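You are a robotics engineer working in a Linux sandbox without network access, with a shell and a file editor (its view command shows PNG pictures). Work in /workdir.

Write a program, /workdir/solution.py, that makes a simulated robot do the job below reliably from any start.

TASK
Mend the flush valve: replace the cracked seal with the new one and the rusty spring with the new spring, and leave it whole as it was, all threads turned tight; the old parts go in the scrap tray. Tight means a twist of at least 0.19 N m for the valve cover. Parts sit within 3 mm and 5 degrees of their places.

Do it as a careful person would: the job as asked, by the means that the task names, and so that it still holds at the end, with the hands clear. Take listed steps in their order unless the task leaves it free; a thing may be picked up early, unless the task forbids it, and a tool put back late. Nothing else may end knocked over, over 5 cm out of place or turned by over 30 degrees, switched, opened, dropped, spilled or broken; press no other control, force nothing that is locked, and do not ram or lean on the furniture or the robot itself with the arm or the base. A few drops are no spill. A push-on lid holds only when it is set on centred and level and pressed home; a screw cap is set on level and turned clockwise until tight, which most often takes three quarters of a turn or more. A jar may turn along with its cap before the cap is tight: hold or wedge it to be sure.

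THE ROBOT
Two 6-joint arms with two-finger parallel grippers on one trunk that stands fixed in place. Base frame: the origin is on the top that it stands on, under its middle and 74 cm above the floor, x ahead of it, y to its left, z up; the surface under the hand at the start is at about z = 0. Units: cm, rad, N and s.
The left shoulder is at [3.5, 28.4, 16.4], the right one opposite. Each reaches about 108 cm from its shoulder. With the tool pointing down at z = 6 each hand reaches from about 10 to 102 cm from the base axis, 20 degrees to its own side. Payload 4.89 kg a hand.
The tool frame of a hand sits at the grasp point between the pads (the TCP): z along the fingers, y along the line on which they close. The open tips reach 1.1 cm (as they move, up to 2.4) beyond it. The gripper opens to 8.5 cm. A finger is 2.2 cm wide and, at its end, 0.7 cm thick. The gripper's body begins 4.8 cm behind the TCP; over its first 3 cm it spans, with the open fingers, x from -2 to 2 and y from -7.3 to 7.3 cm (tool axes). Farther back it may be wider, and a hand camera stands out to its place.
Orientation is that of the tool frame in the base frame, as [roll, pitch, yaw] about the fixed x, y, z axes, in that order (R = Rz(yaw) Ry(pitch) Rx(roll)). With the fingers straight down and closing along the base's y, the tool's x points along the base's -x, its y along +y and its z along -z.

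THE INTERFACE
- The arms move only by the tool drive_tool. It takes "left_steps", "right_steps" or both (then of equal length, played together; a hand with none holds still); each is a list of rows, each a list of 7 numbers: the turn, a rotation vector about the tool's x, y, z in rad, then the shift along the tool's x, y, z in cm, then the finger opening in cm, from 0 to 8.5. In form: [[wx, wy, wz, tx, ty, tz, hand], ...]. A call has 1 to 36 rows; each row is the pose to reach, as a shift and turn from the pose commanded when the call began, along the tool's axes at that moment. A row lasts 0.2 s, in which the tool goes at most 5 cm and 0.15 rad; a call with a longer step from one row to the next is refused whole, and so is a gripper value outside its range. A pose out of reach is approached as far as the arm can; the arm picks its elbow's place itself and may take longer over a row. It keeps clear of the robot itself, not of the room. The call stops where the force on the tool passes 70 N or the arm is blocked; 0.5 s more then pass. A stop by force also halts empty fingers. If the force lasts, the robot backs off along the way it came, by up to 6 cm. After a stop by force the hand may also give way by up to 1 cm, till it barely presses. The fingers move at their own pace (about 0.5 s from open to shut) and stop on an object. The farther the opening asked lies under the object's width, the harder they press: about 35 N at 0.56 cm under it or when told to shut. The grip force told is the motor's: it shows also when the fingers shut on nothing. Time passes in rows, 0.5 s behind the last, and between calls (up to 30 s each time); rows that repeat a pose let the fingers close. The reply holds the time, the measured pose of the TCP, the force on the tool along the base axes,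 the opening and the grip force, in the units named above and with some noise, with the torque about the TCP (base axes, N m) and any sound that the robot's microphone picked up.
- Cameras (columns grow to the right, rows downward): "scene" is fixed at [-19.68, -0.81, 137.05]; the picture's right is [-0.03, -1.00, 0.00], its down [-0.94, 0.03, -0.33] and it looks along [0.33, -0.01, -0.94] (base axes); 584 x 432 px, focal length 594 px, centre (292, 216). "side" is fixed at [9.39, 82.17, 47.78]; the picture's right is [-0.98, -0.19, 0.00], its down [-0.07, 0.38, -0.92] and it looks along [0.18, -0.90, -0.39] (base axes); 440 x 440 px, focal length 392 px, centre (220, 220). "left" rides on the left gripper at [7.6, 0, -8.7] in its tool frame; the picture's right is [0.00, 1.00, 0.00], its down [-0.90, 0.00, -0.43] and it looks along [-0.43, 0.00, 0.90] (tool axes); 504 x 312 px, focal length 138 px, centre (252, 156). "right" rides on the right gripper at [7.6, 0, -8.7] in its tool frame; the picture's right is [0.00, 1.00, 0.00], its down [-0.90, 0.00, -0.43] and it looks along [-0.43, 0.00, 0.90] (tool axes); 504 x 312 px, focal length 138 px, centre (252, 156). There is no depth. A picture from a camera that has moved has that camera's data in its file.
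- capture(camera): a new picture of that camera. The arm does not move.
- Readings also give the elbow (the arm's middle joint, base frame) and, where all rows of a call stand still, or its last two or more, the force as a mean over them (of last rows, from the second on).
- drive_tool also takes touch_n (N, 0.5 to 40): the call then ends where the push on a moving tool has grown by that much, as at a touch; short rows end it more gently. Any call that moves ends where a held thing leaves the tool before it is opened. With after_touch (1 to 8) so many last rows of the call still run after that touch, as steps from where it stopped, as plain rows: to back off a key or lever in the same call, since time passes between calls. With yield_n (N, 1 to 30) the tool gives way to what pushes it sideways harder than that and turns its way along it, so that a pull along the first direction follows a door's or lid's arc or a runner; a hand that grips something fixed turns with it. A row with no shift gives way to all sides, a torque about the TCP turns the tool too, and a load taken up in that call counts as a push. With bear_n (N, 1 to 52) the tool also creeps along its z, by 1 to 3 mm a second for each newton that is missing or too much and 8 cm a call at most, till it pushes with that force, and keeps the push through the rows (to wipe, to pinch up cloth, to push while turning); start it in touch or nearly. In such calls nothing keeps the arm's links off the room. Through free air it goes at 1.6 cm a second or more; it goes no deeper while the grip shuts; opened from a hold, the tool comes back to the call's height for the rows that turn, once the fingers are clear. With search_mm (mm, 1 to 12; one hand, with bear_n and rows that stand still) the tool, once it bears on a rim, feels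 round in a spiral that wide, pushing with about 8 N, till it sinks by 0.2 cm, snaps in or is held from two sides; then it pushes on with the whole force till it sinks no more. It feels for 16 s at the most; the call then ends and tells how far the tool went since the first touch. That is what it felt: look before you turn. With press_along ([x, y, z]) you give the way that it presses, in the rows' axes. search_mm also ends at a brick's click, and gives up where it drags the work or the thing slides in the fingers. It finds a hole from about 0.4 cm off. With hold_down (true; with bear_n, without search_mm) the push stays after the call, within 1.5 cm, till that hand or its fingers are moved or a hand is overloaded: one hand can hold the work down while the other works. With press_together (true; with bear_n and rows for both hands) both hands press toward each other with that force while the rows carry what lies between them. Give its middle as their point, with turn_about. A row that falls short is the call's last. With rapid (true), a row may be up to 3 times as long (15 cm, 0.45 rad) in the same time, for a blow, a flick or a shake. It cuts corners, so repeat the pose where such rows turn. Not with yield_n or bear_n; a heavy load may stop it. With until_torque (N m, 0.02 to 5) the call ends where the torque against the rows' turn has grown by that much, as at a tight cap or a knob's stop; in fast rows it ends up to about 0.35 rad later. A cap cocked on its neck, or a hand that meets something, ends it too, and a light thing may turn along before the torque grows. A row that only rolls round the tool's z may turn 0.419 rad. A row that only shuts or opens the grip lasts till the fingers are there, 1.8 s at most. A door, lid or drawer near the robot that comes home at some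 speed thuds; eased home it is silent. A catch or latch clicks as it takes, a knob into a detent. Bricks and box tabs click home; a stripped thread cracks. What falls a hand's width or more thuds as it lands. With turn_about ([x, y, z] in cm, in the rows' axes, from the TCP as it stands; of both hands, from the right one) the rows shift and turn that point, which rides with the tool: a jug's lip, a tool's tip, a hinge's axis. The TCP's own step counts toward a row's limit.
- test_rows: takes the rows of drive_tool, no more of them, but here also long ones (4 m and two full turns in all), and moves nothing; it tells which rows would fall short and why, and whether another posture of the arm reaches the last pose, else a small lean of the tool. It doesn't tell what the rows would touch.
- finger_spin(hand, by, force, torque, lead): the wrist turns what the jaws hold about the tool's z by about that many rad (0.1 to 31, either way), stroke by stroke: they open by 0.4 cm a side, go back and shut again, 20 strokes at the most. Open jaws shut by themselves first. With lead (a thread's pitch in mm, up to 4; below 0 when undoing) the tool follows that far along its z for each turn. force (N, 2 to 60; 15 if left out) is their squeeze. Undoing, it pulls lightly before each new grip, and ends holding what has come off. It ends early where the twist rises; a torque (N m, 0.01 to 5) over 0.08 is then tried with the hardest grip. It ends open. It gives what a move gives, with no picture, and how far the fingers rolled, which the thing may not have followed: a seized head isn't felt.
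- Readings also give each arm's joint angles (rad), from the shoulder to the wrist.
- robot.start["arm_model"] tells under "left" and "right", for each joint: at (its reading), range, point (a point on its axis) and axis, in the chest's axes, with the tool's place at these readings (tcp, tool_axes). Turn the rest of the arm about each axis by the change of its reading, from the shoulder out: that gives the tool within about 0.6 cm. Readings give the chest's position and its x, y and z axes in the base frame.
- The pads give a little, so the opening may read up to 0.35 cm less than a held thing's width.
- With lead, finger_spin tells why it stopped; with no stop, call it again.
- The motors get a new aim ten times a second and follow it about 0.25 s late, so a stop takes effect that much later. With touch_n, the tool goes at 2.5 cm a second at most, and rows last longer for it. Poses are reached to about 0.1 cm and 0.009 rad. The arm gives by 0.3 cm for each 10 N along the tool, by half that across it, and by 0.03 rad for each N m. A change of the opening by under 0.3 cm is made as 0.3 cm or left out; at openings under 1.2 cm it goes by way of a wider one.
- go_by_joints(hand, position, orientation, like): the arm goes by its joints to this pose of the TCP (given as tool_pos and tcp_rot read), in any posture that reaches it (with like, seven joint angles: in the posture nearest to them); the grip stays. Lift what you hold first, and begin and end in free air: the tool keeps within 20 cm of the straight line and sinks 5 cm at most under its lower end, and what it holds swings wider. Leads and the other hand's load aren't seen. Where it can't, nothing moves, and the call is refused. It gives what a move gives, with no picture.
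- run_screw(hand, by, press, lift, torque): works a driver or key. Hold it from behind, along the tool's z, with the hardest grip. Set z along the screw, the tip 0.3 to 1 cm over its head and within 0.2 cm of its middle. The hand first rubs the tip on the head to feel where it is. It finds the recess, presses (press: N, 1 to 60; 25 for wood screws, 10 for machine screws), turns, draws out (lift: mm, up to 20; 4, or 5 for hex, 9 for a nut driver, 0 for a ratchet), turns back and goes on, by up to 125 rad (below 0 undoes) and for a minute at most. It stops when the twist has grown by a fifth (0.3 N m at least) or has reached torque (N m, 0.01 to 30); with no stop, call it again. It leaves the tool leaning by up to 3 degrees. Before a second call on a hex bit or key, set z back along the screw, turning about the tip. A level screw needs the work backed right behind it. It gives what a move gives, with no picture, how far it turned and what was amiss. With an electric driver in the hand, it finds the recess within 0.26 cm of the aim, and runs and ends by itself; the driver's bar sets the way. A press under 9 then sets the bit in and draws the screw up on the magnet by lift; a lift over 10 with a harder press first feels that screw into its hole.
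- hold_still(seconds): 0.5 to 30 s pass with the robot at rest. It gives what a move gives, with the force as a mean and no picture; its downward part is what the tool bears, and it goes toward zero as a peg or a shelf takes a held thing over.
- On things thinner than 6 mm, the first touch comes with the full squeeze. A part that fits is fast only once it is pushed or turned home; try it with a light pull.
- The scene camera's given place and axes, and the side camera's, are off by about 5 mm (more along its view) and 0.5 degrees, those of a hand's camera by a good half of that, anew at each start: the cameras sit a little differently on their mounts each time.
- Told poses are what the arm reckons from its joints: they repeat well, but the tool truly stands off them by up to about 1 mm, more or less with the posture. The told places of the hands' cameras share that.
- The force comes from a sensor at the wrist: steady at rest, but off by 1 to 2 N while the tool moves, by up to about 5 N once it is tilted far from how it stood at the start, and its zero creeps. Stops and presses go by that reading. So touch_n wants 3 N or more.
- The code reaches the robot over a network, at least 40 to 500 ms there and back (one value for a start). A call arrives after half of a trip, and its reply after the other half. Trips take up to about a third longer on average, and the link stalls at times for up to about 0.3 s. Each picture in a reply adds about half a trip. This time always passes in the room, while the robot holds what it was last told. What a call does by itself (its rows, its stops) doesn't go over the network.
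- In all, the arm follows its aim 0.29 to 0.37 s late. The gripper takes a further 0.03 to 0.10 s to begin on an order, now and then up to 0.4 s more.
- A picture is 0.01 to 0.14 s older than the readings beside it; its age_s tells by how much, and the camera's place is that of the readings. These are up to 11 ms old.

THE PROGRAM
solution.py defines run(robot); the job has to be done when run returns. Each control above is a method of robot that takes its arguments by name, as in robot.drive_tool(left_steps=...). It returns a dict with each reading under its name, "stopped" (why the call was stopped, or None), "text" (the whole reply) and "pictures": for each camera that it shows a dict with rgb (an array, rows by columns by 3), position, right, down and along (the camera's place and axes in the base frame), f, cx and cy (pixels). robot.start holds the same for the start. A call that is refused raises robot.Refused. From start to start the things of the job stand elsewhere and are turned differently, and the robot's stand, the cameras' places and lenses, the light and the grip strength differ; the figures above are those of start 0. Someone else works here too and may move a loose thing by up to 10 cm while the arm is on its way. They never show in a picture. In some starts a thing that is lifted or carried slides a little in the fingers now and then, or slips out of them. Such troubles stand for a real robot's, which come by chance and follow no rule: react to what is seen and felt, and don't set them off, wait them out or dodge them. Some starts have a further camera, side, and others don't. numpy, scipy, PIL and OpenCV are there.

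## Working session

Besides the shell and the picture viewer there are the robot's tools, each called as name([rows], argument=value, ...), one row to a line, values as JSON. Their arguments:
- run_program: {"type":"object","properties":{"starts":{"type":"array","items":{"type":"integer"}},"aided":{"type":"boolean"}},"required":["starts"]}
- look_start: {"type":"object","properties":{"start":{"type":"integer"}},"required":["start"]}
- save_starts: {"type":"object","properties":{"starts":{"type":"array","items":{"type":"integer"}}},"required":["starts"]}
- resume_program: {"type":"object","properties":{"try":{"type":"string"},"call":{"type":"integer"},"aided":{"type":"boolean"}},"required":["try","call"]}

Start 0 reads:
time_s: 0.0
left_tool_pos: [52.5, 19.88, 37.8]
left_tcp_rot: [3.141, 0.002, 3.141]
left_wrist_force: [0.0, 0.0, 0.0]
left_torque: [0.0, 0.0, 0.0]
left_finger_gap: 8.51
left_gripper_force: 0.1
left_joint angles: [0.182, 0.014, 0.0, 1.477, 1.492, 1.571, 0.18]
left_elbow: [6.5, 41.17, 58.9]
right_tool_pos: [44.88, -15.47, 43.42]
right_tcp_rot: [3.14, 0.002, -3.142]
right_wrist_force: [0.0, 0.0, 0.0]
right_torque: [0.0, 0.0, 0.0]
right_finger_gap: 8.51
right_gripper_force: 0.1
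right_joint angles: [0.311, -0.073, 0.0, 1.415, 1.344, 1.571, 0.309]
right_elbow: [2.81, -42.3, 58.79]
chest position: [0.02, -0.02, 16.41]
chest axes: [[1.0, 0.0, 0.0], [0.0, 1.0, 0.0], [0.0, 0.0, 1.0]]
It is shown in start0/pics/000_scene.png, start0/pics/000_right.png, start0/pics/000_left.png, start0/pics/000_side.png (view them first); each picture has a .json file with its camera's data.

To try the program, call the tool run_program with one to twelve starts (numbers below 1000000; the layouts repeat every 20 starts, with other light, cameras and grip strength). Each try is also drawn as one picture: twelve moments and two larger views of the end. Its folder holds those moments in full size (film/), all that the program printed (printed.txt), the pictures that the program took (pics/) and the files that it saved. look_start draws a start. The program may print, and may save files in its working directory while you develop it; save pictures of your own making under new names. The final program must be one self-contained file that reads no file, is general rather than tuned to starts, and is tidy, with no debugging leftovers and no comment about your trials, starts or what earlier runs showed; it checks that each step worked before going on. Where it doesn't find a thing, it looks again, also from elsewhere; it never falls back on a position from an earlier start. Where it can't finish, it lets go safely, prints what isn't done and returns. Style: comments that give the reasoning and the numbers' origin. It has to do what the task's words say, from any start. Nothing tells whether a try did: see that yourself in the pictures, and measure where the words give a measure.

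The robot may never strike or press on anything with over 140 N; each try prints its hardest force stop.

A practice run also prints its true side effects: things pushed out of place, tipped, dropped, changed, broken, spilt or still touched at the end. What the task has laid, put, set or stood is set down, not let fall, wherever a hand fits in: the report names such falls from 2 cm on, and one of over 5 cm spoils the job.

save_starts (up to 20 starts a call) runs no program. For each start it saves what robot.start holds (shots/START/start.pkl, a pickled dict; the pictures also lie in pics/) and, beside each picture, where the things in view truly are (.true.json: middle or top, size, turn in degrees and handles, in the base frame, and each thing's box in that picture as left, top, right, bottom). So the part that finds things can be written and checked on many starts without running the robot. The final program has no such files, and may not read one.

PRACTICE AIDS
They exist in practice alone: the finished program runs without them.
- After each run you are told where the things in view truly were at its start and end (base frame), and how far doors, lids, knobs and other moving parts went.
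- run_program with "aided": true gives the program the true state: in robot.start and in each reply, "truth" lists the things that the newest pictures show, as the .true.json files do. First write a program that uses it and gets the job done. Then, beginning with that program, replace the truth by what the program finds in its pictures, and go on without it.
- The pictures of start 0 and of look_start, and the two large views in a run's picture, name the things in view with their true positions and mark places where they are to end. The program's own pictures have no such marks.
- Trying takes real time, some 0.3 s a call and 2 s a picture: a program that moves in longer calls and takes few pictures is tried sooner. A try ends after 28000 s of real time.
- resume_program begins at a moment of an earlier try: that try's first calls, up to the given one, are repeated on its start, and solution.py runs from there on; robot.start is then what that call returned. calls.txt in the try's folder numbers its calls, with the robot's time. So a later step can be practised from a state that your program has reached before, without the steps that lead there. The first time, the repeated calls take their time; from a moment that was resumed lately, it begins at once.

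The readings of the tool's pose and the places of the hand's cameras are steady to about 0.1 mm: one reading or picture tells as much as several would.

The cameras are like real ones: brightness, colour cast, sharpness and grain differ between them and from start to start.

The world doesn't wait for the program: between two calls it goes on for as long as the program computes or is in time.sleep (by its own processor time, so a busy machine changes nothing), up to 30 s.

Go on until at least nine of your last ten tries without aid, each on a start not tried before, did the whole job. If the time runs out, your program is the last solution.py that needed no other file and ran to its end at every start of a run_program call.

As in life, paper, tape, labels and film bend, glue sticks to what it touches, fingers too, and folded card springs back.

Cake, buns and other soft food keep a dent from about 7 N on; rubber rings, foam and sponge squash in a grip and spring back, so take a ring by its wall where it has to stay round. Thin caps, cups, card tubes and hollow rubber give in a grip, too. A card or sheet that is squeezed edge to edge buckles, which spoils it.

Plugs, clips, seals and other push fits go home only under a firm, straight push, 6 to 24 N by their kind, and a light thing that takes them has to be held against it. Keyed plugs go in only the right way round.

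```bash
cd /workdir; ls -laR . | head -60; for f in start0/pics/*.json; do echo $f; cat $f; echo; done; nproc; free -g
```

```text
.:
total 16
drwxr-xr-x  4 agent agent 4096 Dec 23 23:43 .
drwxr-xr-x 22 root  root  4096 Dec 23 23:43 ..
drwxr-xr-x  2 agent agent 4096 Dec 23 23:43 pics
drwxr-xr-x  3 agent agent 4096 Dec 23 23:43 start0

./pics:
total 8
drwxr-xr-x 2 agent agent 4096 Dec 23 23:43 .
drwxr-xr-x 4 agent agent 4096 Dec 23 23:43 ..

./start0:
total 12
drwxr-xr-x 3 agent agent 4096 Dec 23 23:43 .
drwxr-xr-x 4 agent agent 4096 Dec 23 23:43 ..
drwxr-xr-x 2 agent agent 4096 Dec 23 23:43 pics

./start0/pics:
total 1072
drwxr-xr-x 2 agent agent   4096 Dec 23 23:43 .
drwxr-xr-x 3 agent agent   4096 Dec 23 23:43 ..
-rw-r--r-- 1 agent agent    193 Jan  1  1970 000_left.json
-rw-r--r-- 1 agent agent 182066 Jan  1  1970 000_left.png
-rw-r--r-- 1 agent agent    193 Jan  1  1970 000_right.json
-rw-r--r-- 1 agent agent 211655 Jan  1  1970 000_right.png
-rw-r--r-- 1 agent agent    198 Jan  1  1970 000_scene.json
-rw-r--r-- 1 agent agent 393232 Jan  1  1970 000_scene.png
-rw-r--r-- 1 agent agent    195 Jan  1  1970 000_side.json
-rw-r--r-- 1 agent agent 274450 Jan  1  1970 000_side.png
start0/pics/000_left.json
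{"position": [44.85, 19.84, 46.66], "right": [0.0016, 1.0, 0.0004], "down": [0.9026, -0.0016, 0.4306], "along": [0.4306, -0.0003, -0.9026], "f": 138.5, "cx": 252.0, "cy": 156.0, "age_s": 0.103}
start0/pics/000_right.json
{"position": [37.28, -15.48, 52.09], "right": [0.0005, 1.0, 0.0011], "down": [0.9026, -0.0009, 0.4305], "along": [0.4305, 0.0008, -0.9026], "f": 138.5, "cx": 252.0, "cy": 156.0, "age_s": 0.099}
start0/pics/000_scene.json
{"position": [-19.68, -0.81, 137.05], "right": [-0.0319, -0.9995, 0.0], "down": [-0.9423, 0.0301, -0.3335], "along": [0.3333, -0.0106, -0.9428], "f": 593.5, "cx": 292.0, "cy": 216.0, "age_s": 0.127}
start0/pics/000_side.json
{"position": [9.39, 82.17, 47.78], "right": [-0.9817, -0.1904, 0.0], "down": [-0.0741, 0.3821, -0.9212], "along": [0.1754, -0.9043, -0.3892], "f": 391.5, "cx": 220.0, "cy": 220.0, "age_s": 0.098}
2
               total        used        free      shared  buff/cache   available
Mem:               3           0           3           0           0           3
Swap:              0           0           0
```

View /workdir/start0/pics/000_scene.png

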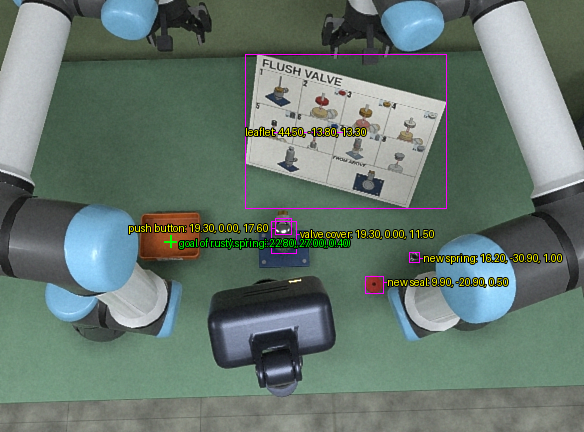

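View /workdir/start0/pics/000_right.png

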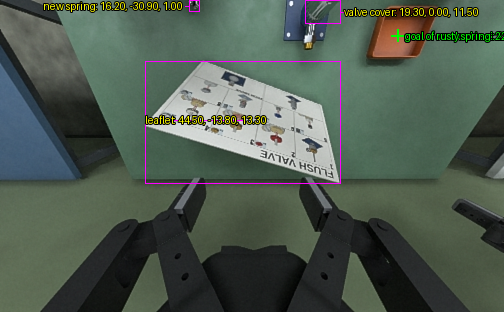

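View /workdir/start0/pics/000_left.png

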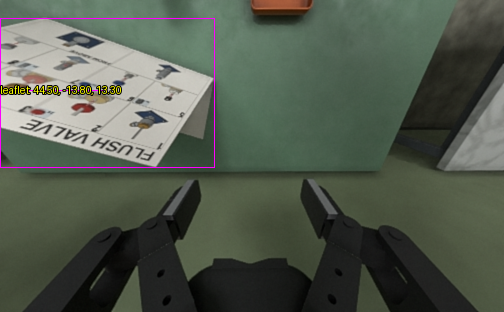

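View /workdir/start0/pics/000_side.png

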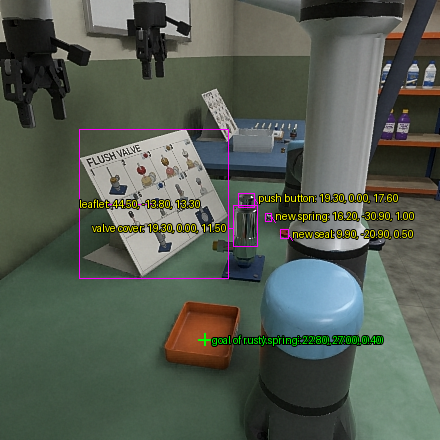

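save_starts(starts=[0,1,2,3,4,5,6,7,8,9,10,11,12,13,14,15,16,17,18,19])

```text
shots/0: start.pkl, pics/000_scene.true.json, pics/000_right.true.json, pics/000_left.true.json, pics/000_side.true.json
shots/1: start.pkl, pics/000_scene.true.json, pics/000_right.true.json, pics/000_left.true.json, pics/000_side.true.json
shots/2: start.pkl, pics/000_scene.true.json, pics/000_right.true.json, pics/000_left.true.json, pics/000_side.true.json
shots/3: start.pkl, pics/000_scene.true.json, pics/000_right.true.json, pics/000_left.true.json, pics/000_side.true.json
shots/4: start.pkl, pics/000_scene.true.json, pics/000_right.true.json, pics/000_left.true.json, pics/000_side.true.json
shots/5: start.pkl, pics/000_scene.true.json, pics/000_right.true.json, pics/000_left.true.json, pics/000_side.true.json
shots/6: start.pkl, pics/000_scene.true.json, pics/000_right.true.json, pics/000_left.true.json, pics/000_side.true.json
shots/7: start.pkl, pics/000_scene.true.json, pics/000_right.true.json, pics/000_left.true.json, pics/000_side.true.json
shots/8: start.pkl, pics/000_scene.true.json, pics/000_right.true.json, pics/000_left.true.json, pics/000_side.true.json
shots/9: start.pkl, pics/000_scene.true.json, pics/000_right.true.json, pics/000_left.true.json, pics/000_side.true.json
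shots/10: start.pkl, pics/000_scene.true.json, pics/000_right.true.json, pics/000_left.true.json, pics/000_side.true.json
shots/11: start.pkl, pics/000_scene.true.json, pics/000_right.true.json, pics/000_left.true.json, pics/000_side.true.json
shots/12: start.pkl, pics/000_scene.true.json, pics/000_right.true.json, pics/000_left.true.json, pics/000_side.true.json
shots/13: start.pkl, pics/000_scene.true.json, pics/000_right.true.json, pics/000_left.true.json, pics/000_side.true.json
shots/14: start.pkl, pics/000_scene.true.json, pics/000_right.true.json, pics/000_left.true.json, pics/000_side.true.json
shots/15: start.pkl, pics/000_scene.true.json, pics/000_right.true.json, pics/000_left.true.json, pics/000_side.true.json
shots/16: start.pkl, pics/000_scene.true.json, pics/000_right.true.json, pics/000_left.true.json, pics/000_side.true.json
shots/17: start.pkl, pics/000_scene.true.json, pics/000_right.true.json, pics/000_left.true.json, pics/000_side.true.json
shots/18: start.pkl, pics/000_scene.true.json, pics/000_right.true.json, pics/000_left.true.json, pics/000_side.true.json
shots/19: start.pkl, pics/000_scene.true.json, pics/000_right.true.json, pics/000_left.true.json, pics/000_side.true.json
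```

```bash
cd /workdir; ls shots/0 shots/0/pics; for f in shots/0/pics/*.true.json; do echo $f; cat $f; echo; done; python3 -c "
import pickle
d=pickle.load(open('shots/0/start.pkl','rb'))
for k,v in d.items():
    if k=='pictures':
        for c,p in v.items(): print(c,{a:(b if a!='rgb' else b.shape) for a,b in p.items()})
    else: print(k,repr(v))
"; python3 -V; pip list 2>/dev/null
```

```text
shots/0:
pics
start.pkl

shots/0/pics:
000_left.json
000_left.png
000_left.true.json
000_right.json
000_right.png
000_right.true.json
000_scene.json
000_scene.png
000_scene.true.json
000_side.json
000_side.png
000_side.true.json
shots/0/pics/000_left.true.json
{"time_s": 0.0, "things": [{"name": "new seal", "centre": [9.9, -20.9, 0.5], "size": [4.0, 3.8, 1.0], "yaw": 164.0, "tilt": 0, "foot_top_z": [0.0, 1.0]}, {"name": "new spring", "centre": [16.2, -30.9, 1.0], "size": [1.9, 1.8, 2.0], "yaw": -36.0, "tilt": 0, "foot_top_z": [0.0, 2.0]}, {"name": "valve cover", "centre": [19.3, 0.0, 11.5], "size": [5.6, 5.5, 8.3], "yaw": -90.0, "tilt": 0, "foot_top_z": [7.3, 15.6]}, {"name": "push button", "centre": [19.3, 0.0, 17.6], "size": [3.4, 3.4, 2.3], "yaw": -90.0, "tilt": 0, "foot_top_z": [16.5, 18.8]}, {"name": "scrap", "top": [22.8, 27.0, 0.4], "size": [13.4, 10.4], "yaw": -90.0}, {"name": "leaflet", "centre": [44.5, -13.8, 13.3], "size": [42.0, 19.3, 26.5], "yaw": -108.0, "tilt": 0, "foot_top_z": [0.0, 26.5], "box": [0, 18, 214, 167]}]}
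shots/0/pics/000_right.true.json
{"time_s": 0.0, "things": [{"name": "new seal", "centre": [9.9, -20.9, 0.5], "size": [4.0, 3.8, 1.0], "yaw": 164.0, "tilt": 0, "foot_top_z": [0.0, 1.0]}, {"name": "new spring", "centre": [16.2, -30.9, 1.0], "size": [1.9, 1.8, 2.0], "yaw": -36.0, "tilt": 0, "foot_top_z": [0.0, 2.0], "box": [189, 0, 199, 11]}, {"name": "valve cover", "centre": [19.3, 0.0, 11.5], "size": [5.6, 5.5, 8.3], "yaw": -90.0, "tilt": 0, "foot_top_z": [7.3, 15.6], "box": [305, 0, 340, 23]}, {"name": "push button", "centre": [19.3, 0.0, 17.6], "size": [3.4, 3.4, 2.3], "yaw": -90.0, "tilt": 0, "foot_top_z": [16.5, 18.8]}, {"name": "scrap", "top": [22.8, 27.0, 0.4], "size": [13.4, 10.4], "yaw": -90.0}, {"name": "leaflet", "centre": [44.5, -13.8, 13.3], "size": [42.0, 19.3, 26.5], "yaw": -108.0, "tilt": 0, "foot_top_z": [0.0, 26.5], "box": [145, 61, 340, 183]}]}
shots/0/pics/000_scene.true.json
{"time_s": 0.0, "things": [{"name": "new seal", "centre": [9.9, -20.9, 0.5], "size": [4.0, 3.8, 1.0], "yaw": 164.0, "tilt": 0, "foot_top_z": [0.0, 1.0], "box": [365, 276, 383, 293]}, {"name": "new spring", "centre": [16.2, -30.9, 1.0], "size": [1.9, 1.8, 2.0], "yaw": -36.0, "tilt": 0, "foot_top_z": [0.0, 2.0], "box": [409, 252, 419, 262]}, {"name": "valve cover", "centre": [19.3, 0.0, 11.5], "size": [5.6, 5.5, 8.3], "yaw": -90.0, "tilt": 0, "foot_top_z": [7.3, 15.6], "box": [271, 221, 296, 253]}, {"name": "push button", "centre": [19.3, 0.0, 17.6], "size": [3.4, 3.4, 2.3], "yaw": -90.0, "tilt": 0, "foot_top_z": [16.5, 18.8], "box": [275, 218, 291, 234]}, {"name": "scrap", "top": [22.8, 27.0, 0.4], "size": [13.4, 10.4], "yaw": -90.0}, {"name": "leaflet", "centre": [44.5, -13.8, 13.3], "size": [42.0, 19.3, 26.5], "yaw": -108.0, "tilt": 0, "foot_top_z": [0.0, 26.5], "box": [245, 54,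 446, 208]}]}
shots/0/pics/000_side.true.json
{"time_s": 0.0, "things": [{"name": "new seal", "centre": [9.9, -20.9, 0.5], "size": [4.0, 3.8, 1.0], "yaw": 164.0, "tilt": 0, "foot_top_z": [0.0, 1.0], "box": [280, 229, 288, 238]}, {"name": "new spring", "centre": [16.2, -30.9, 1.0], "size": [1.9, 1.8, 2.0], "yaw": -36.0, "tilt": 0, "foot_top_z": [0.0, 2.0], "box": [265, 213, 271, 221]}, {"name": "valve cover", "centre": [19.3, 0.0, 11.5], "size": [5.6, 5.5, 8.3], "yaw": -90.0, "tilt": 0, "foot_top_z": [7.3, 15.6], "box": [233, 205, 257, 246]}, {"name": "push button", "centre": [19.3, 0.0, 17.6], "size": [3.4, 3.4, 2.3], "yaw": -90.0, "tilt": 0, "foot_top_z": [16.5, 18.8], "box": [238, 193, 254, 207]}, {"name": "scrap", "top": [22.8, 27.0, 0.4], "size": [13.4, 10.4], "yaw": -90.0}, {"name": "leaflet", "centre": [44.5, -13.8, 13.3], "size": [42.0, 19.3, 26.5], "yaw": -108.0, "tilt": 0, "foot_top_z": [0.0, 26.5], "box": [79, 129, 228, 278]}]}
stopped None
text 'time_s: 0.0\nleft_tool_pos: [52.5, 19.88, 37.8]\nleft_tcp_rot: [3.141, 0.002, 3.141]\nleft_wrist_force: [0.0, 0.0, 0.0]\nleft_torque: [0.0, 0.0, 0.0]\nleft_finger_gap: 8.51\nleft_gripper_force: 0.1\nleft_joint angles: [0.182, 0.014, 0.0, 1.477, 1.492, 1.571, 0.18]\nleft_elbow: [6.5, 41.17, 58.9]\nright_tool_pos: [44.88, -15.47, 43.42]\nright_tcp_rot: [3.14, 0.002, -3.142]\nright_wrist_force: [0.0, 0.0, 0.0]\nright_torque: [0.0, 0.0, 0.0]\nright_finger_gap: 8.51\nright_gripper_force: 0.1\nright_joint angles: [0.311, -0.073, 0.0, 1.415, 1.344, 1.571, 0.309]\nright_elbow: [2.81, -42.3, 58.79]\nchest position: [0.02, -0.02, 16.41]\nchest axes: [[1.0, 0.0, 0.0], [0.0, 1.0, 0.0], [0.0, 0.0, 1.0]]'
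time_s 0.0
left_tool_pos [52.5, 19.88, 37.8]
left_tcp_rot [3.141, 0.002, 3.141]
left_wrist_force [0.0, 0.0, 0.0]
left_torque [0.0, 0.0, 0.0]
left_finger_gap 8.51
left_gripper_force 0.1
left_joint angles [0.182, 0.014, 0.0, 1.477, 1.492, 1.571, 0.18]
left_elbow [6.5, 41.17, 58.9]
right_tool_pos [44.88, -15.47, 43.42]
right_tcp_rot [3.14, 0.002, -3.142]
right_wrist_force [0.0, 0.0, 0.0]
right_torque [0.0, 0.0, 0.0]
right_finger_gap 8.51
right_gripper_force 0.1
right_joint angles [0.311, -0.073, 0.0, 1.415, 1.344, 1.571, 0.309]
right_elbow [2.81, -42.3, 58.79]
chest position [0.02, -0.02, 16.41]
chest axes [[1.0, 0.0, 0.0], [0.0, 1.0, 0.0], [0.0, 0.0, 1.0]]
scene {'position': array([-19.68,  -0.81, 137.05]), 'right': array([-0.0319, -0.9995,  0.    ]), 'down': array([-0.9423,  0.0301, -0.3335]), 'along': array([ 0.3333, -0.0106, -0.9428]), 'f': 593.5, 'cx': 292.0, 'cy': 216.0, 'age_s': 0.127, 'rgb': (432, 584, 3)}
right {'position': array([ 37.28, -15.48,  52.09]), 'right': array([5.0e-04, 1.0e+00, 1.1e-03]), 'down': array([ 9.026e-01, -9.000e-04,  4.305e-01]), 'along': array([ 4.305e-01,  8.000e-04, -9.026e-01]), 'f': 138.5, 'cx': 252.0, 'cy': 156.0, 'age_s': 0.099, 'rgb': (312, 504, 3)}
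left {'position': array([44.85, 19.84, 46.66]), 'right': array([1.6e-03, 1.0e+00, 4.0e-04]), 'down': array([ 0.9026, -0.0016,  0.4306]), 'along': array([ 4.306e-01, -3.000e-04, -9.026e-01]), 'f': 138.5, 'cx': 252.0, 'cy': 156.0, 'age_s': 0.103, 'rgb': (312, 504, 3)}
side {'position': array([ 9.39, 82.17, 47.78]), 'right': array([-0.9817, -0.1904,  0.    ]), 'down': array([-0.0741,  0.3821, -0.9212]), 'along': array([ 0.1754, -0.9043, -0.3892]), 'f': 391.5, 'cx': 220.0, 'cy': 220.0, 'age_s': 0.098, 'rgb': (440, 440, 3)}
arm_model {'left': {'at': [0.18082, 0.01431, 0.0, 1.47707, 1.49243, 1.57115, 0.18029], 'range': [[-2.96706, 2.96706], [-1.65806, 1.95477], [0.0, 0.0], [0.03491, 2.86234], [-1.15192, 4.76475], [-2.96706, 2.96706], [-3.05433, 3.05433]], 'point': [[6.0, 42.0, 0.0], [3.52, 28.43, 0.0], [3.52, 28.43, 0.0], [6.48, 41.2, 42.5], [44.92, 34.17, 45.6], [42.63, 21.68, 45.6], [52.48, 19.88, 35.61]], 'axis': [[0.0, 0.0, -1.0], [0.1799, 0.9837, 0.0], [0.0, 0.0, 0.0], [0.1799, 0.9837, 0.0], [-0.1799, -0.9837, 0.0], [0.9837, -0.1799, 0.0009], [-0.001, -0.0001, 1.0]], 'slides': [False, False, False, False, False, False, False], 'tcp': [52.49, 19.88, 21.41], 'tool_axes': [[-1.0, 0.0006, -0.001], [0.0006, 1.0, 0.0001], [0.001, 0.0001, -1.0]]}, 'right': {'at': [0.30997, -0.07295, 0.0, 1.41633, 1.3446, 1.57027, 0.30962], 'range': [[-2.96706, 2.96706], [-1.65806, 1.95477], [0.0, 0.0], [0.03491, 2.86234], [-1.15192, 4.76475], [-2.96706, 2.96706], [-3.05433, 3.05433]], 'point': [[6.0, -42.0, 0.0], [1.79, -28.86, 0.0], [1.79, -28.86, 0.0], [2.84, -42.28, 42.39], [39.21, -30.63, 51.23], [35.33, -18.53, 51.23], [44.87, -15.47, 41.24]], 'axis': [[0.0, 0.0, 1.0], [-0.3051, 0.9523, 0.0], [0.0, 0.0, 0.0], [-0.3051, 0.9523, 0.0], [0.3051, -0.9523, 0.0], [-0.9523, -0.3051, -0.0012], [0.0009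, 0.0009, -1.0]], 'slides': [False, False, False, False, False, False, False], 'tcp': [44.88, -15.46, 27.03], 'tool_axes': [[-1.0, -0.0004, -0.0009], [-0.0004, 1.0, 0.0009], [0.0009, 0.0009, -1.0]]}}
Python 3.13.15
```

```bash
cd /workdir; python3 -c "
import pickle,json
for s in range(20):
    d=pickle.load(open(f'shots/{s}/start.pkl','rb'))
    t=json.load(open(f'shots/{s}/pics/000_scene.true.json'))
    print(s,list(d['pictures']),d['left_tool_pos'],d['right_tool_pos'],d['chest position'],d['pictures']['scene']['position'],d['pictures']['scene']['f'],d['pictures']['left']['f'],d['pictures']['left']['rgb'].shape)
    for th in t['things']:
        print('    ',th['name'],th.get('centre',th.get('top')),th['size'],th['yaw'],th.get('foot_top_z'))
"
python3 -c "
from PIL import Image
import numpy as np
for k in range(2):
  for cam in ['scene']:
    ims=[np.array(Image.open(f'shots/{s}/pics/000_{cam}.png').convert('RGB')) for s in range(k*10,k*10+10)]
    ims+= [ims[0]*0]*2
    Image.fromarray(np.vstack([np.hstack(ims[i*3:i*3+3]) for i in range(4)])).save(f'pics/all_{cam}{k}.png')
"; python3 -c "import cv2,scipy,numpy;print(cv2.__version__,scipy.__version__,numpy.__version__)"; python3 -c "import matplotlib"; python3 -c "import torch";python3 -c "import sklearn"; which gcc
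```

```text
0 ['scene', 'right', 'left', 'side'] [52.5, 19.88, 37.8] [44.88, -15.47, 43.42] [0.02, -0.02, 16.41] [-19.68  -0.81 137.05] 593.5 138.5 (312, 504, 3)
     new seal [9.9, -20.9, 0.5] [4.0, 3.8, 1.0] 164.0 [0.0, 1.0]
     new spring [16.2, -30.9, 1.0] [1.9, 1.8, 2.0] -36.0 [0.0, 2.0]
     valve cover [19.3, 0.0, 11.5] [5.6, 5.5, 8.3] -90.0 [7.3, 15.6]
     push button [19.3, 0.0, 17.6] [3.4, 3.4, 2.3] -90.0 [16.5, 18.8]
     scrap [22.8, 27.0, 0.4] [13.4, 10.4] -90.0 None
     leaflet [44.5, -13.8, 13.3] [42.0, 19.3, 26.5] -108.0 [0.0, 26.5]
1 ['scene', 'right', 'left', 'side'] [46.85, 7.55, 46.44] [54.34, -32.1, 37.48] [-0.01, 0.02, 16.39] [-18.71  24.17 142.61] 593.5 138.5 (312, 504, 3)
     new seal [10.0, -22.8, 0.5] [4.0, 3.8, 1.0] 114.0 [0.0, 1.0]
     new spring [29.9, -14.7, 1.0] [1.9, 1.8, 2.0] 59.0 [0.0, 2.0]
     valve cover [24.3, -5.0, 11.5] [5.6, 5.5, 8.3] -90.0 [7.3, 15.6]
     push button [24.3, -5.0, 17.6] [3.4, 3.4, 2.3] -90.0 [16.5, 18.8]
     scrap [27.8, 22.0, 0.4] [13.4, 10.4] -90.0 None
     leaflet [58.8, -12.0, 13.3] [42.0, 19.3, 26.5] -91.0 [0.0, 26.5]
2 ['scene', 'right', 'left', 'side'] [47.46, 1.08, 43.15] [52.18, -53.55, 36.89] [0.01, -0.0, 16.4] [ -3.88  -8.28 108.84] 502.3 138.5 (312, 504, 3)
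     new seal [34.9, -26.9, 0.5] [4.0, 3.8, 1.0] 67.0 [0.0, 1.0]
     new spring [22.5, -40.6, 1.0] [1.9, 1.8, 2.0] 78.0 [0.0, 2.0]
     valve cover [24.3, -15.0, 11.5] [5.6, 5.5, 8.3] -90.0 [7.3, 15.6]
     push button [24.3, -15.0, 17.6] [3.4, 3.4, 2.3] -90.0 [16.5, 18.8]
     scrap [27.8, 12.0, 0.4] [13.4, 10.4] -90.0 None
     leaflet [58.0, -16.8, 13.3] [42.0, 19.3, 26.5] -82.0 [0.0, 26.5]
3 ['scene', 'right', 'left', 'side'] [38.81, 1.25, 47.21] [48.77, -51.85, 42.24] [-0.0, -0.0, 16.4] [ -9.69   1.15 111.86] 472.7 138.5 (312, 504, 3)
     new seal [22.9, -21.9, 0.5] [4.0, 3.8, 1.0] -173.0 [0.0, 1.0]
     new spring [28.3, -28.7, 1.0] [1.9, 1.8, 2.0] 45.0 [0.0, 2.0]
     valve cover [19.3, -10.0, 11.5] [5.6, 5.5, 8.3] -90.0 [7.3, 15.6]
     push button [19.3, -10.0, 17.6] [3.4, 3.4, 2.3] -90.0 [16.5, 18.8]
     scrap [22.8, 17.0, 0.4] [13.4, 10.4] -90.0 None
     leaflet [48.9, -9.9, 13.3] [42.0, 19.3, 26.5] -84.0 [0.0, 26.5]
4 ['scene', 'right', 'left', 'side'] [52.82, 18.95, 39.95] [50.12, -25.2, 42.5] [0.01, -0.0, 16.4] [ 10.73   6.06 144.14] 593.5 138.5 (312, 504, 3)
     new seal [20.3, -23.4, 0.5] [4.0, 3.8, 1.0] 17.0 [0.0, 1.0]
     new spring [24.5, -14.3, 1.0] [1.9, 1.8, 2.0] 16.0 [0.0, 2.0]
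     valve cover [19.3, 0.0, 11.5] [5.6, 5.5, 8.3] -90.0 [7.3, 15.6]
     push button [19.3, 0.0, 17.6] [3.4, 3.4, 2.3] -90.0 [16.5, 18.8]
     scrap [22.8, 27.0, 0.4] [13.4, 10.4] -90.0 None
     leaflet [50.6, 12.2, 13.3] [42.0, 19.3, 26.5] -74.0 [0.0, 26.5]
5 ['scene', 'right', 'left', 'side'] [44.13, 34.67, 42.94] [47.08, -6.26, 40.93] [0.02, 0.01, 16.42] [-11.05 -11.38 107.56] 413.9 138.5 (312, 504, 3)
     new seal [10.3, 9.6, 0.5] [4.0, 3.8, 1.0] -32.0 [0.0, 1.0]
     new spring [5.0, -16.3, 1.0] [1.9, 1.8, 2.0] -67.0 [0.0, 2.0]
     valve cover [19.3, 0.0, 11.5] [5.6, 5.5, 8.3] -90.0 [7.3, 15.6]
     push button [19.3, 0.0, 17.6] [3.4, 3.4, 2.3] -90.0 [16.5, 18.8]
     scrap [22.8, 27.0, 0.4] [13.4, 10.4] -90.0 None
     leaflet [58.6, -4.7, 13.3] [42.0, 19.3, 26.5] -79.0 [0.0, 26.5]
6 ['scene', 'right', 'left', 'side'] [38.25, 6.72, 45.21] [51.81, -35.66, 37.81] [0.01, -0.01, 16.41] [ -0.88  -8.2  109.55] 459.3 138.5 (312, 504, 3)
     new seal [23.6, -16.8, 0.5] [4.0, 3.8, 1.0] -63.0 [0.0, 1.0]
     new spring [13.3, -19.3, 1.0] [1.9, 1.8, 2.0] 30.0 [0.0, 2.0]
     valve cover [19.3, -5.0, 11.5] [5.6, 5.5, 8.3] -90.0 [7.3, 15.6]
     push button [19.3, -5.0, 17.6] [3.4, 3.4, 2.3] -90.0 [16.5, 18.8]
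     scrap [22.8, 22.0, 0.4] [13.4, 10.4] -90.0 None
     leaflet [51.2, 1.3, 13.3] [42.0, 19.3, 26.5] -78.0 [0.0, 26.5]
7 ['scene', 'right', 'left', 'side'] [47.11, 5.76, 39.48] [42.63, -36.44, 40.83] [-0.0, 0.01, 16.39] [  2.91 -20.5  102.06] 509.1 138.5 (312, 504, 3)
     new seal [21.2, -20.4, 0.5] [4.0, 3.8, 1.0] 22.0 [0.0, 1.0]
     new spring [28.8, -28.7, 1.0] [1.9, 1.8, 2.0] -166.0 [0.0, 2.0]
     valve cover [24.3, -10.0, 11.5] [5.6, 5.5, 8.3] -90.0 [7.3, 15.6]
     push button [24.3, -10.0, 17.6] [3.4, 3.4, 2.3] -90.0 [16.5, 18.8]
     scrap [27.8, 17.0, 0.4] [13.4, 10.4] -90.0 None
     leaflet [60.0, -6.4, 13.3] [42.0, 19.3, 26.5] -105.0 [0.0, 26.5]
     scrap tray [27.8, 17.0, 1.5] [14.0, 11.0, 3.0] -90.0 [0.0, 3.0]
8 ['scene', 'right', 'left', 'side'] [56.41, 30.32, 40.42] [53.74, -16.09, 38.4] [0.01, 0.02, 16.4] [ -8.43   4.95 102.06] 417.0 138.5 (312, 504, 3)
     new seal [21.5, -12.4, 0.5] [4.0, 3.8, 1.0] 113.0 [0.0, 1.0]
     new spring [9.0, -7.3, 1.0] [1.9, 1.8, 2.0] -109.0 [0.0, 2.0]
     valve cover [19.3, 0.0, 11.5] [5.6, 5.5, 8.3] -90.0 [7.3, 15.6]
     push button [19.3, 0.0, 17.6] [3.4, 3.4, 2.3] -90.0 [16.5, 18.8]
     scrap [22.8, 27.0, 0.4] [13.4, 10.4] -90.0 None
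     leaflet [58.3, 11.0, 13.3] [42.0, 19.3, 26.5] -96.0 [0.0, 26.5]
9 ['scene', 'right', 'left', 'side'] [47.46, 1.03, 40.45] [47.7, -53.43, 42.64] [0.01, -0.0, 16.4] [-13.83   4.15 142.16] 593.5 138.5 (312, 504, 3)
     new seal [39.1, -16.9, 0.5] [4.0, 3.8, 1.0] 71.0 [0.0, 1.0]
     new spring [30.2, -29.0, 1.0] [1.9, 1.8, 2.0] -147.0 [0.0, 2.0]
     valve cover [24.3, -15.0, 11.5] [5.6, 5.5, 8.3] -90.0 [7.3, 15.6]
     push button [24.3, -15.0, 17.6] [3.4, 3.4, 2.3] -90.0 [16.5, 18.8]
     scrap [27.8, 12.0, 0.4] [13.4, 10.4] -90.0 None
     leaflet [57.9, -12.5, 13.3] [42.0, 19.3, 26.5] -87.0 [0.0, 26.5]
10 ['scene', 'right', 'left', 'side'] [51.92, 21.29, 38.54] [47.07, -30.55, 37.16] [-0.0, -0.0, 16.37] [  0.45  13.8  106.34] 460.6 138.5 (312, 504, 3)
     new seal [13.3, -15.0, 0.5] [4.0, 3.8, 1.0] -151.0 [0.0, 1.0]
     new spring [30.6, -9.6, 1.0] [1.9, 1.8, 2.0] -150.0 [0.0, 2.0]
     valve cover [24.3, -5.0, 11.5] [5.6, 5.5, 8.3] -90.0 [7.3, 15.6]
     push button [24.3, -5.0, 17.6] [3.4, 3.4, 2.3] -90.0 [16.5, 18.8]
     scrap [27.8, 22.0, 0.4] [13.4, 10.4] -90.0 None
     leaflet [57.9, -3.1, 13.3] [42.0, 19.3, 26.5] -83.0 [0.0, 26.5]
     scrap tray [27.8, 22.0, 1.5] [14.0, 11.0, 3.0] -90.0 [0.0, 3.0]
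11 ['scene', 'right', 'left', 'side'] [46.55, 9.47, 41.09] [47.86, -29.17, 44.68] [-0.0, 0.0, 16.42] [ -4.6   10.35 104.17] 473.9 138.5 (312, 504, 3)
     new seal [23.5, -20.5, 0.5] [4.0, 3.8, 1.0] 176.0 [0.0, 1.0]
     new spring [30.8, -15.6, 1.0] [1.9, 1.8, 2.0] 157.0 [0.0, 2.0]
     valve cover [24.3, -5.0, 11.5] [5.6, 5.5, 8.3] -90.0 [7.3, 15.6]
     push button [24.3, -5.0, 17.6] [3.4, 3.4, 2.3] -90.0 [16.5, 18.8]
     scrap [27.8, 22.0, 0.4] [13.4, 10.4] -90.0 None
     leaflet [59.2, 8.3, 13.3] [42.0, 19.3, 26.5] -100.0 [0.0, 26.5]
12 ['scene', 'right', 'left', 'side'] [54.07, 38.57, 40.64] [38.03, -7.88, 47.09] [-0.01, -0.03, 16.4] [ -7.67  23.59 150.55] 593.5 138.5 (312, 504, 3)
     new seal [9.3, -26.6, 0.5] [4.0, 3.8, 1.0] 174.0 [0.0, 1.0]
     new spring [44.4, -13.5, 1.0] [1.9, 1.8, 2.0] -155.0 [0.0, 2.0]
     valve cover [24.3, 5.0, 11.5] [5.6, 5.5, 8.3] -90.0 [7.3, 15.6]
     push button [24.3, 5.0, 17.6] [3.4, 3.4, 2.3] -90.0 [16.5, 18.8]
     scrap [27.8, 32.0, 0.4] [13.4, 10.4] -90.0 None
     leaflet [50.0, 17.5, 13.3] [42.0, 19.3, 26.5] -89.0 [0.0, 26.5]
13 ['scene', 'right', 'left', 'side'] [47.46, 0.54, 44.04] [41.04, -43.1, 37.12] [0.01, -0.0, 16.4] [ -6.44   9.44 102.23] 489.7 138.5 (312, 504, 3)
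     new seal [19.6, -25.0, 0.5] [4.0, 3.8, 1.0] 27.0 [0.0, 1.0]
     new spring [26.4, -33.4, 1.0] [1.9, 1.8, 2.0] 118.0 [0.0, 2.0]
     valve cover [19.3, -10.0, 11.5] [5.6, 5.5, 8.3] -90.0 [7.3, 15.6]
     push button [19.3, -10.0, 17.6] [3.4, 3.4, 2.3] -90.0 [16.5, 18.8]
     scrap [22.8, 17.0, 0.4] [13.4, 10.4] -90.0 None
     leaflet [51.7, -7.2, 13.3] [42.0, 19.3, 26.5] -93.0 [0.0, 26.5]
14 ['scene', 'right', 'left', 'side'] [55.43, 40.99, 41.87] [47.38, -3.05, 42.0] [-0.01, 0.01, 16.42] [ -7.03  13.97 106.25] 443.9 138.5 (312, 504, 3)
     new seal [18.7, -9.9, 0.5] [4.0, 3.8, 1.0] 37.0 [0.0, 1.0]
     new spring [9.0, -3.5, 1.0] [1.9, 1.8, 2.0] 73.0 [0.0, 2.0]
     valve cover [19.3, 5.0, 11.5] [5.6, 5.5, 8.3] -90.0 [7.3, 15.6]
     push button [19.3, 5.0, 17.6] [3.4, 3.4, 2.3] -90.0 [16.5, 18.8]
     scrap [22.8, 32.0, 0.4] [13.4, 10.4] -90.0 None
     leaflet [54.4, 10.6, 13.3] [42.0, 19.3, 26.5] -106.0 [0.0, 26.5]
15 ['scene', 'right', 'left', 'side'] [42.29, 51.56, 40.66] [51.3, -28.19, 40.65] [-0.0, -0.01, 16.41] [-14.09 -11.06 116.61] 377.0 138.5 (312, 504, 3)
     new seal [5.0, 11.4, 0.5] [4.0, 3.8, 1.0] 12.0 [0.0, 1.0]
     new spring [21.3, -7.3, 1.0] [1.9, 1.8, 2.0] -84.0 [0.0, 2.0]
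     valve cover [14.3, 5.0, 11.5] [5.6, 5.5, 8.3] -90.0 [7.3, 15.6]
     push button [14.3, 5.0, 17.6] [3.4, 3.4, 2.3] -90.0 [16.5, 18.8]
     scrap [17.8, 32.0, 0.4] [13.4, 10.4] -90.0 None
16 ['scene', 'right', 'left', 'side'] [45.3, 33.16, 46.28] [37.84, -8.69, 45.65] [-0.02, -0.0, 16.4] [ 10.14   5.36 112.12] 462.5 138.5 (312, 504, 3)
     new seal [25.6, 21.9, 0.5] [4.0, 3.8, 1.0] -78.0 [0.0, 1.0]
     new spring [10.5, 8.3, 1.0] [1.9, 1.8, 2.0] 60.0 [0.0, 2.0]
     valve cover [25.7, 5.0, 11.5] [5.6, 5.5, 8.3] 90.0 [7.3, 15.6]
     push button [25.7, 5.0, 17.6] [3.4, 3.4, 2.3] 90.0 [16.5, 18.8]
     scrap [22.2, -22.0, 0.4] [13.4, 10.4] 90.0 None
17 ['scene', 'right', 'left', 'side'] [54.63, 34.72, 37.37] [44.49, -16.52, 44.91] [0.0, 0.01, 16.4] [  4.63  26.07 144.88] 593.5 138.5 (312, 504, 3)
     new seal [18.2, -14.9, 0.5] [4.0, 3.8, 1.0] 16.0 [0.0, 1.0]
     new spring [24.8, -10.5, 1.0] [1.9, 1.8, 2.0] 25.0 [0.0, 2.0]
     valve cover [24.3, 0.0, 11.5] [5.6, 5.5, 8.3] -90.0 [7.3, 15.6]
     push button [24.3, 0.0, 17.6] [3.4, 3.4, 2.3] -90.0 [16.5, 18.8]
     scrap [27.8, 27.0, 0.4] [13.4, 10.4] -90.0 None
     leaflet [54.0, -12.0, 13.3] [42.0, 19.3, 26.5] -87.0 [0.0, 26.5]
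18 ['scene', 'right', 'left', 'side'] [38.53, -4.9, 47.06] [42.45, -60.78, 39.05] [0.0, 0.0, 16.4] [ 42.13 -33.08 112.25] 593.5 138.5 (312, 504, 3)
     new seal [25.6, -45.2, 0.5] [4.0, 3.8, 1.0] -72.0 [0.0, 1.0]
     new spring [33.6, -19.9, 1.0] [1.9, 1.8, 2.0] -167.0 [0.0, 2.0]
     valve cover [24.3, -15.0, 11.5] [5.6, 5.5, 8.3] -90.0 [7.3, 15.6]
     push button [24.3, -15.0, 17.6] [3.4, 3.4, 2.3] -90.0 [16.5, 18.8]
     scrap [27.8, 12.0, 0.4] [13.4, 10.4] -90.0 None
     leaflet [52.6, -21.5, 13.3] [42.0, 19.3, 26.5] -106.0 [0.0, 26.5]
19 ['scene', 'right', 'left', 'side'] [47.34, -3.2, 40.49] [42.82, -51.0, 41.08] [0.01, 0.01, 16.4] [ -8.19  10.41 108.82] 488.8 138.5 (312, 504, 3)
     new seal [6.7, -21.4, 0.5] [4.0, 3.8, 1.0] -13.0 [0.0, 1.0]
     new spring [15.1, -24.5, 1.0] [1.9, 1.8, 2.0] 59.0 [0.0, 2.0]
     valve cover [19.3, -15.0, 11.5] [5.6, 5.5, 8.3] -90.0 [7.3, 15.6]
     push button [19.3, -15.0, 17.6] [3.4, 3.4, 2.3] -90.0 [16.5, 18.8]
     scrap [22.8, 12.0, 0.4] [13.4, 10.4] -90.0 None
     leaflet [51.2, -28.2, 13.3] [42.0, 19.3, 26.5] -102.0 [0.0, 26.5]
4.12.0 1.16.1 2.3.5Traceback (most recent call last):
  File "<string>", line 1, in <module>
    import matplotlib
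ModuleNotFoundError: No module named 'matplotlib'
Traceback (most recent call last):
  File "<string>", line 1, in <module>
    import torch
ModuleNotFoundError: No module named 'torch'
Traceback (most recent call last):
  File "<string>", line 1, in <module>
    import sklearn
ModuleNotFoundError: No module named 'sklearn'
which: no gcc in (/usr/local/sbin:/usr/local/bin:/usr/sbin:/usr/bin:/sbin:/bin)
```

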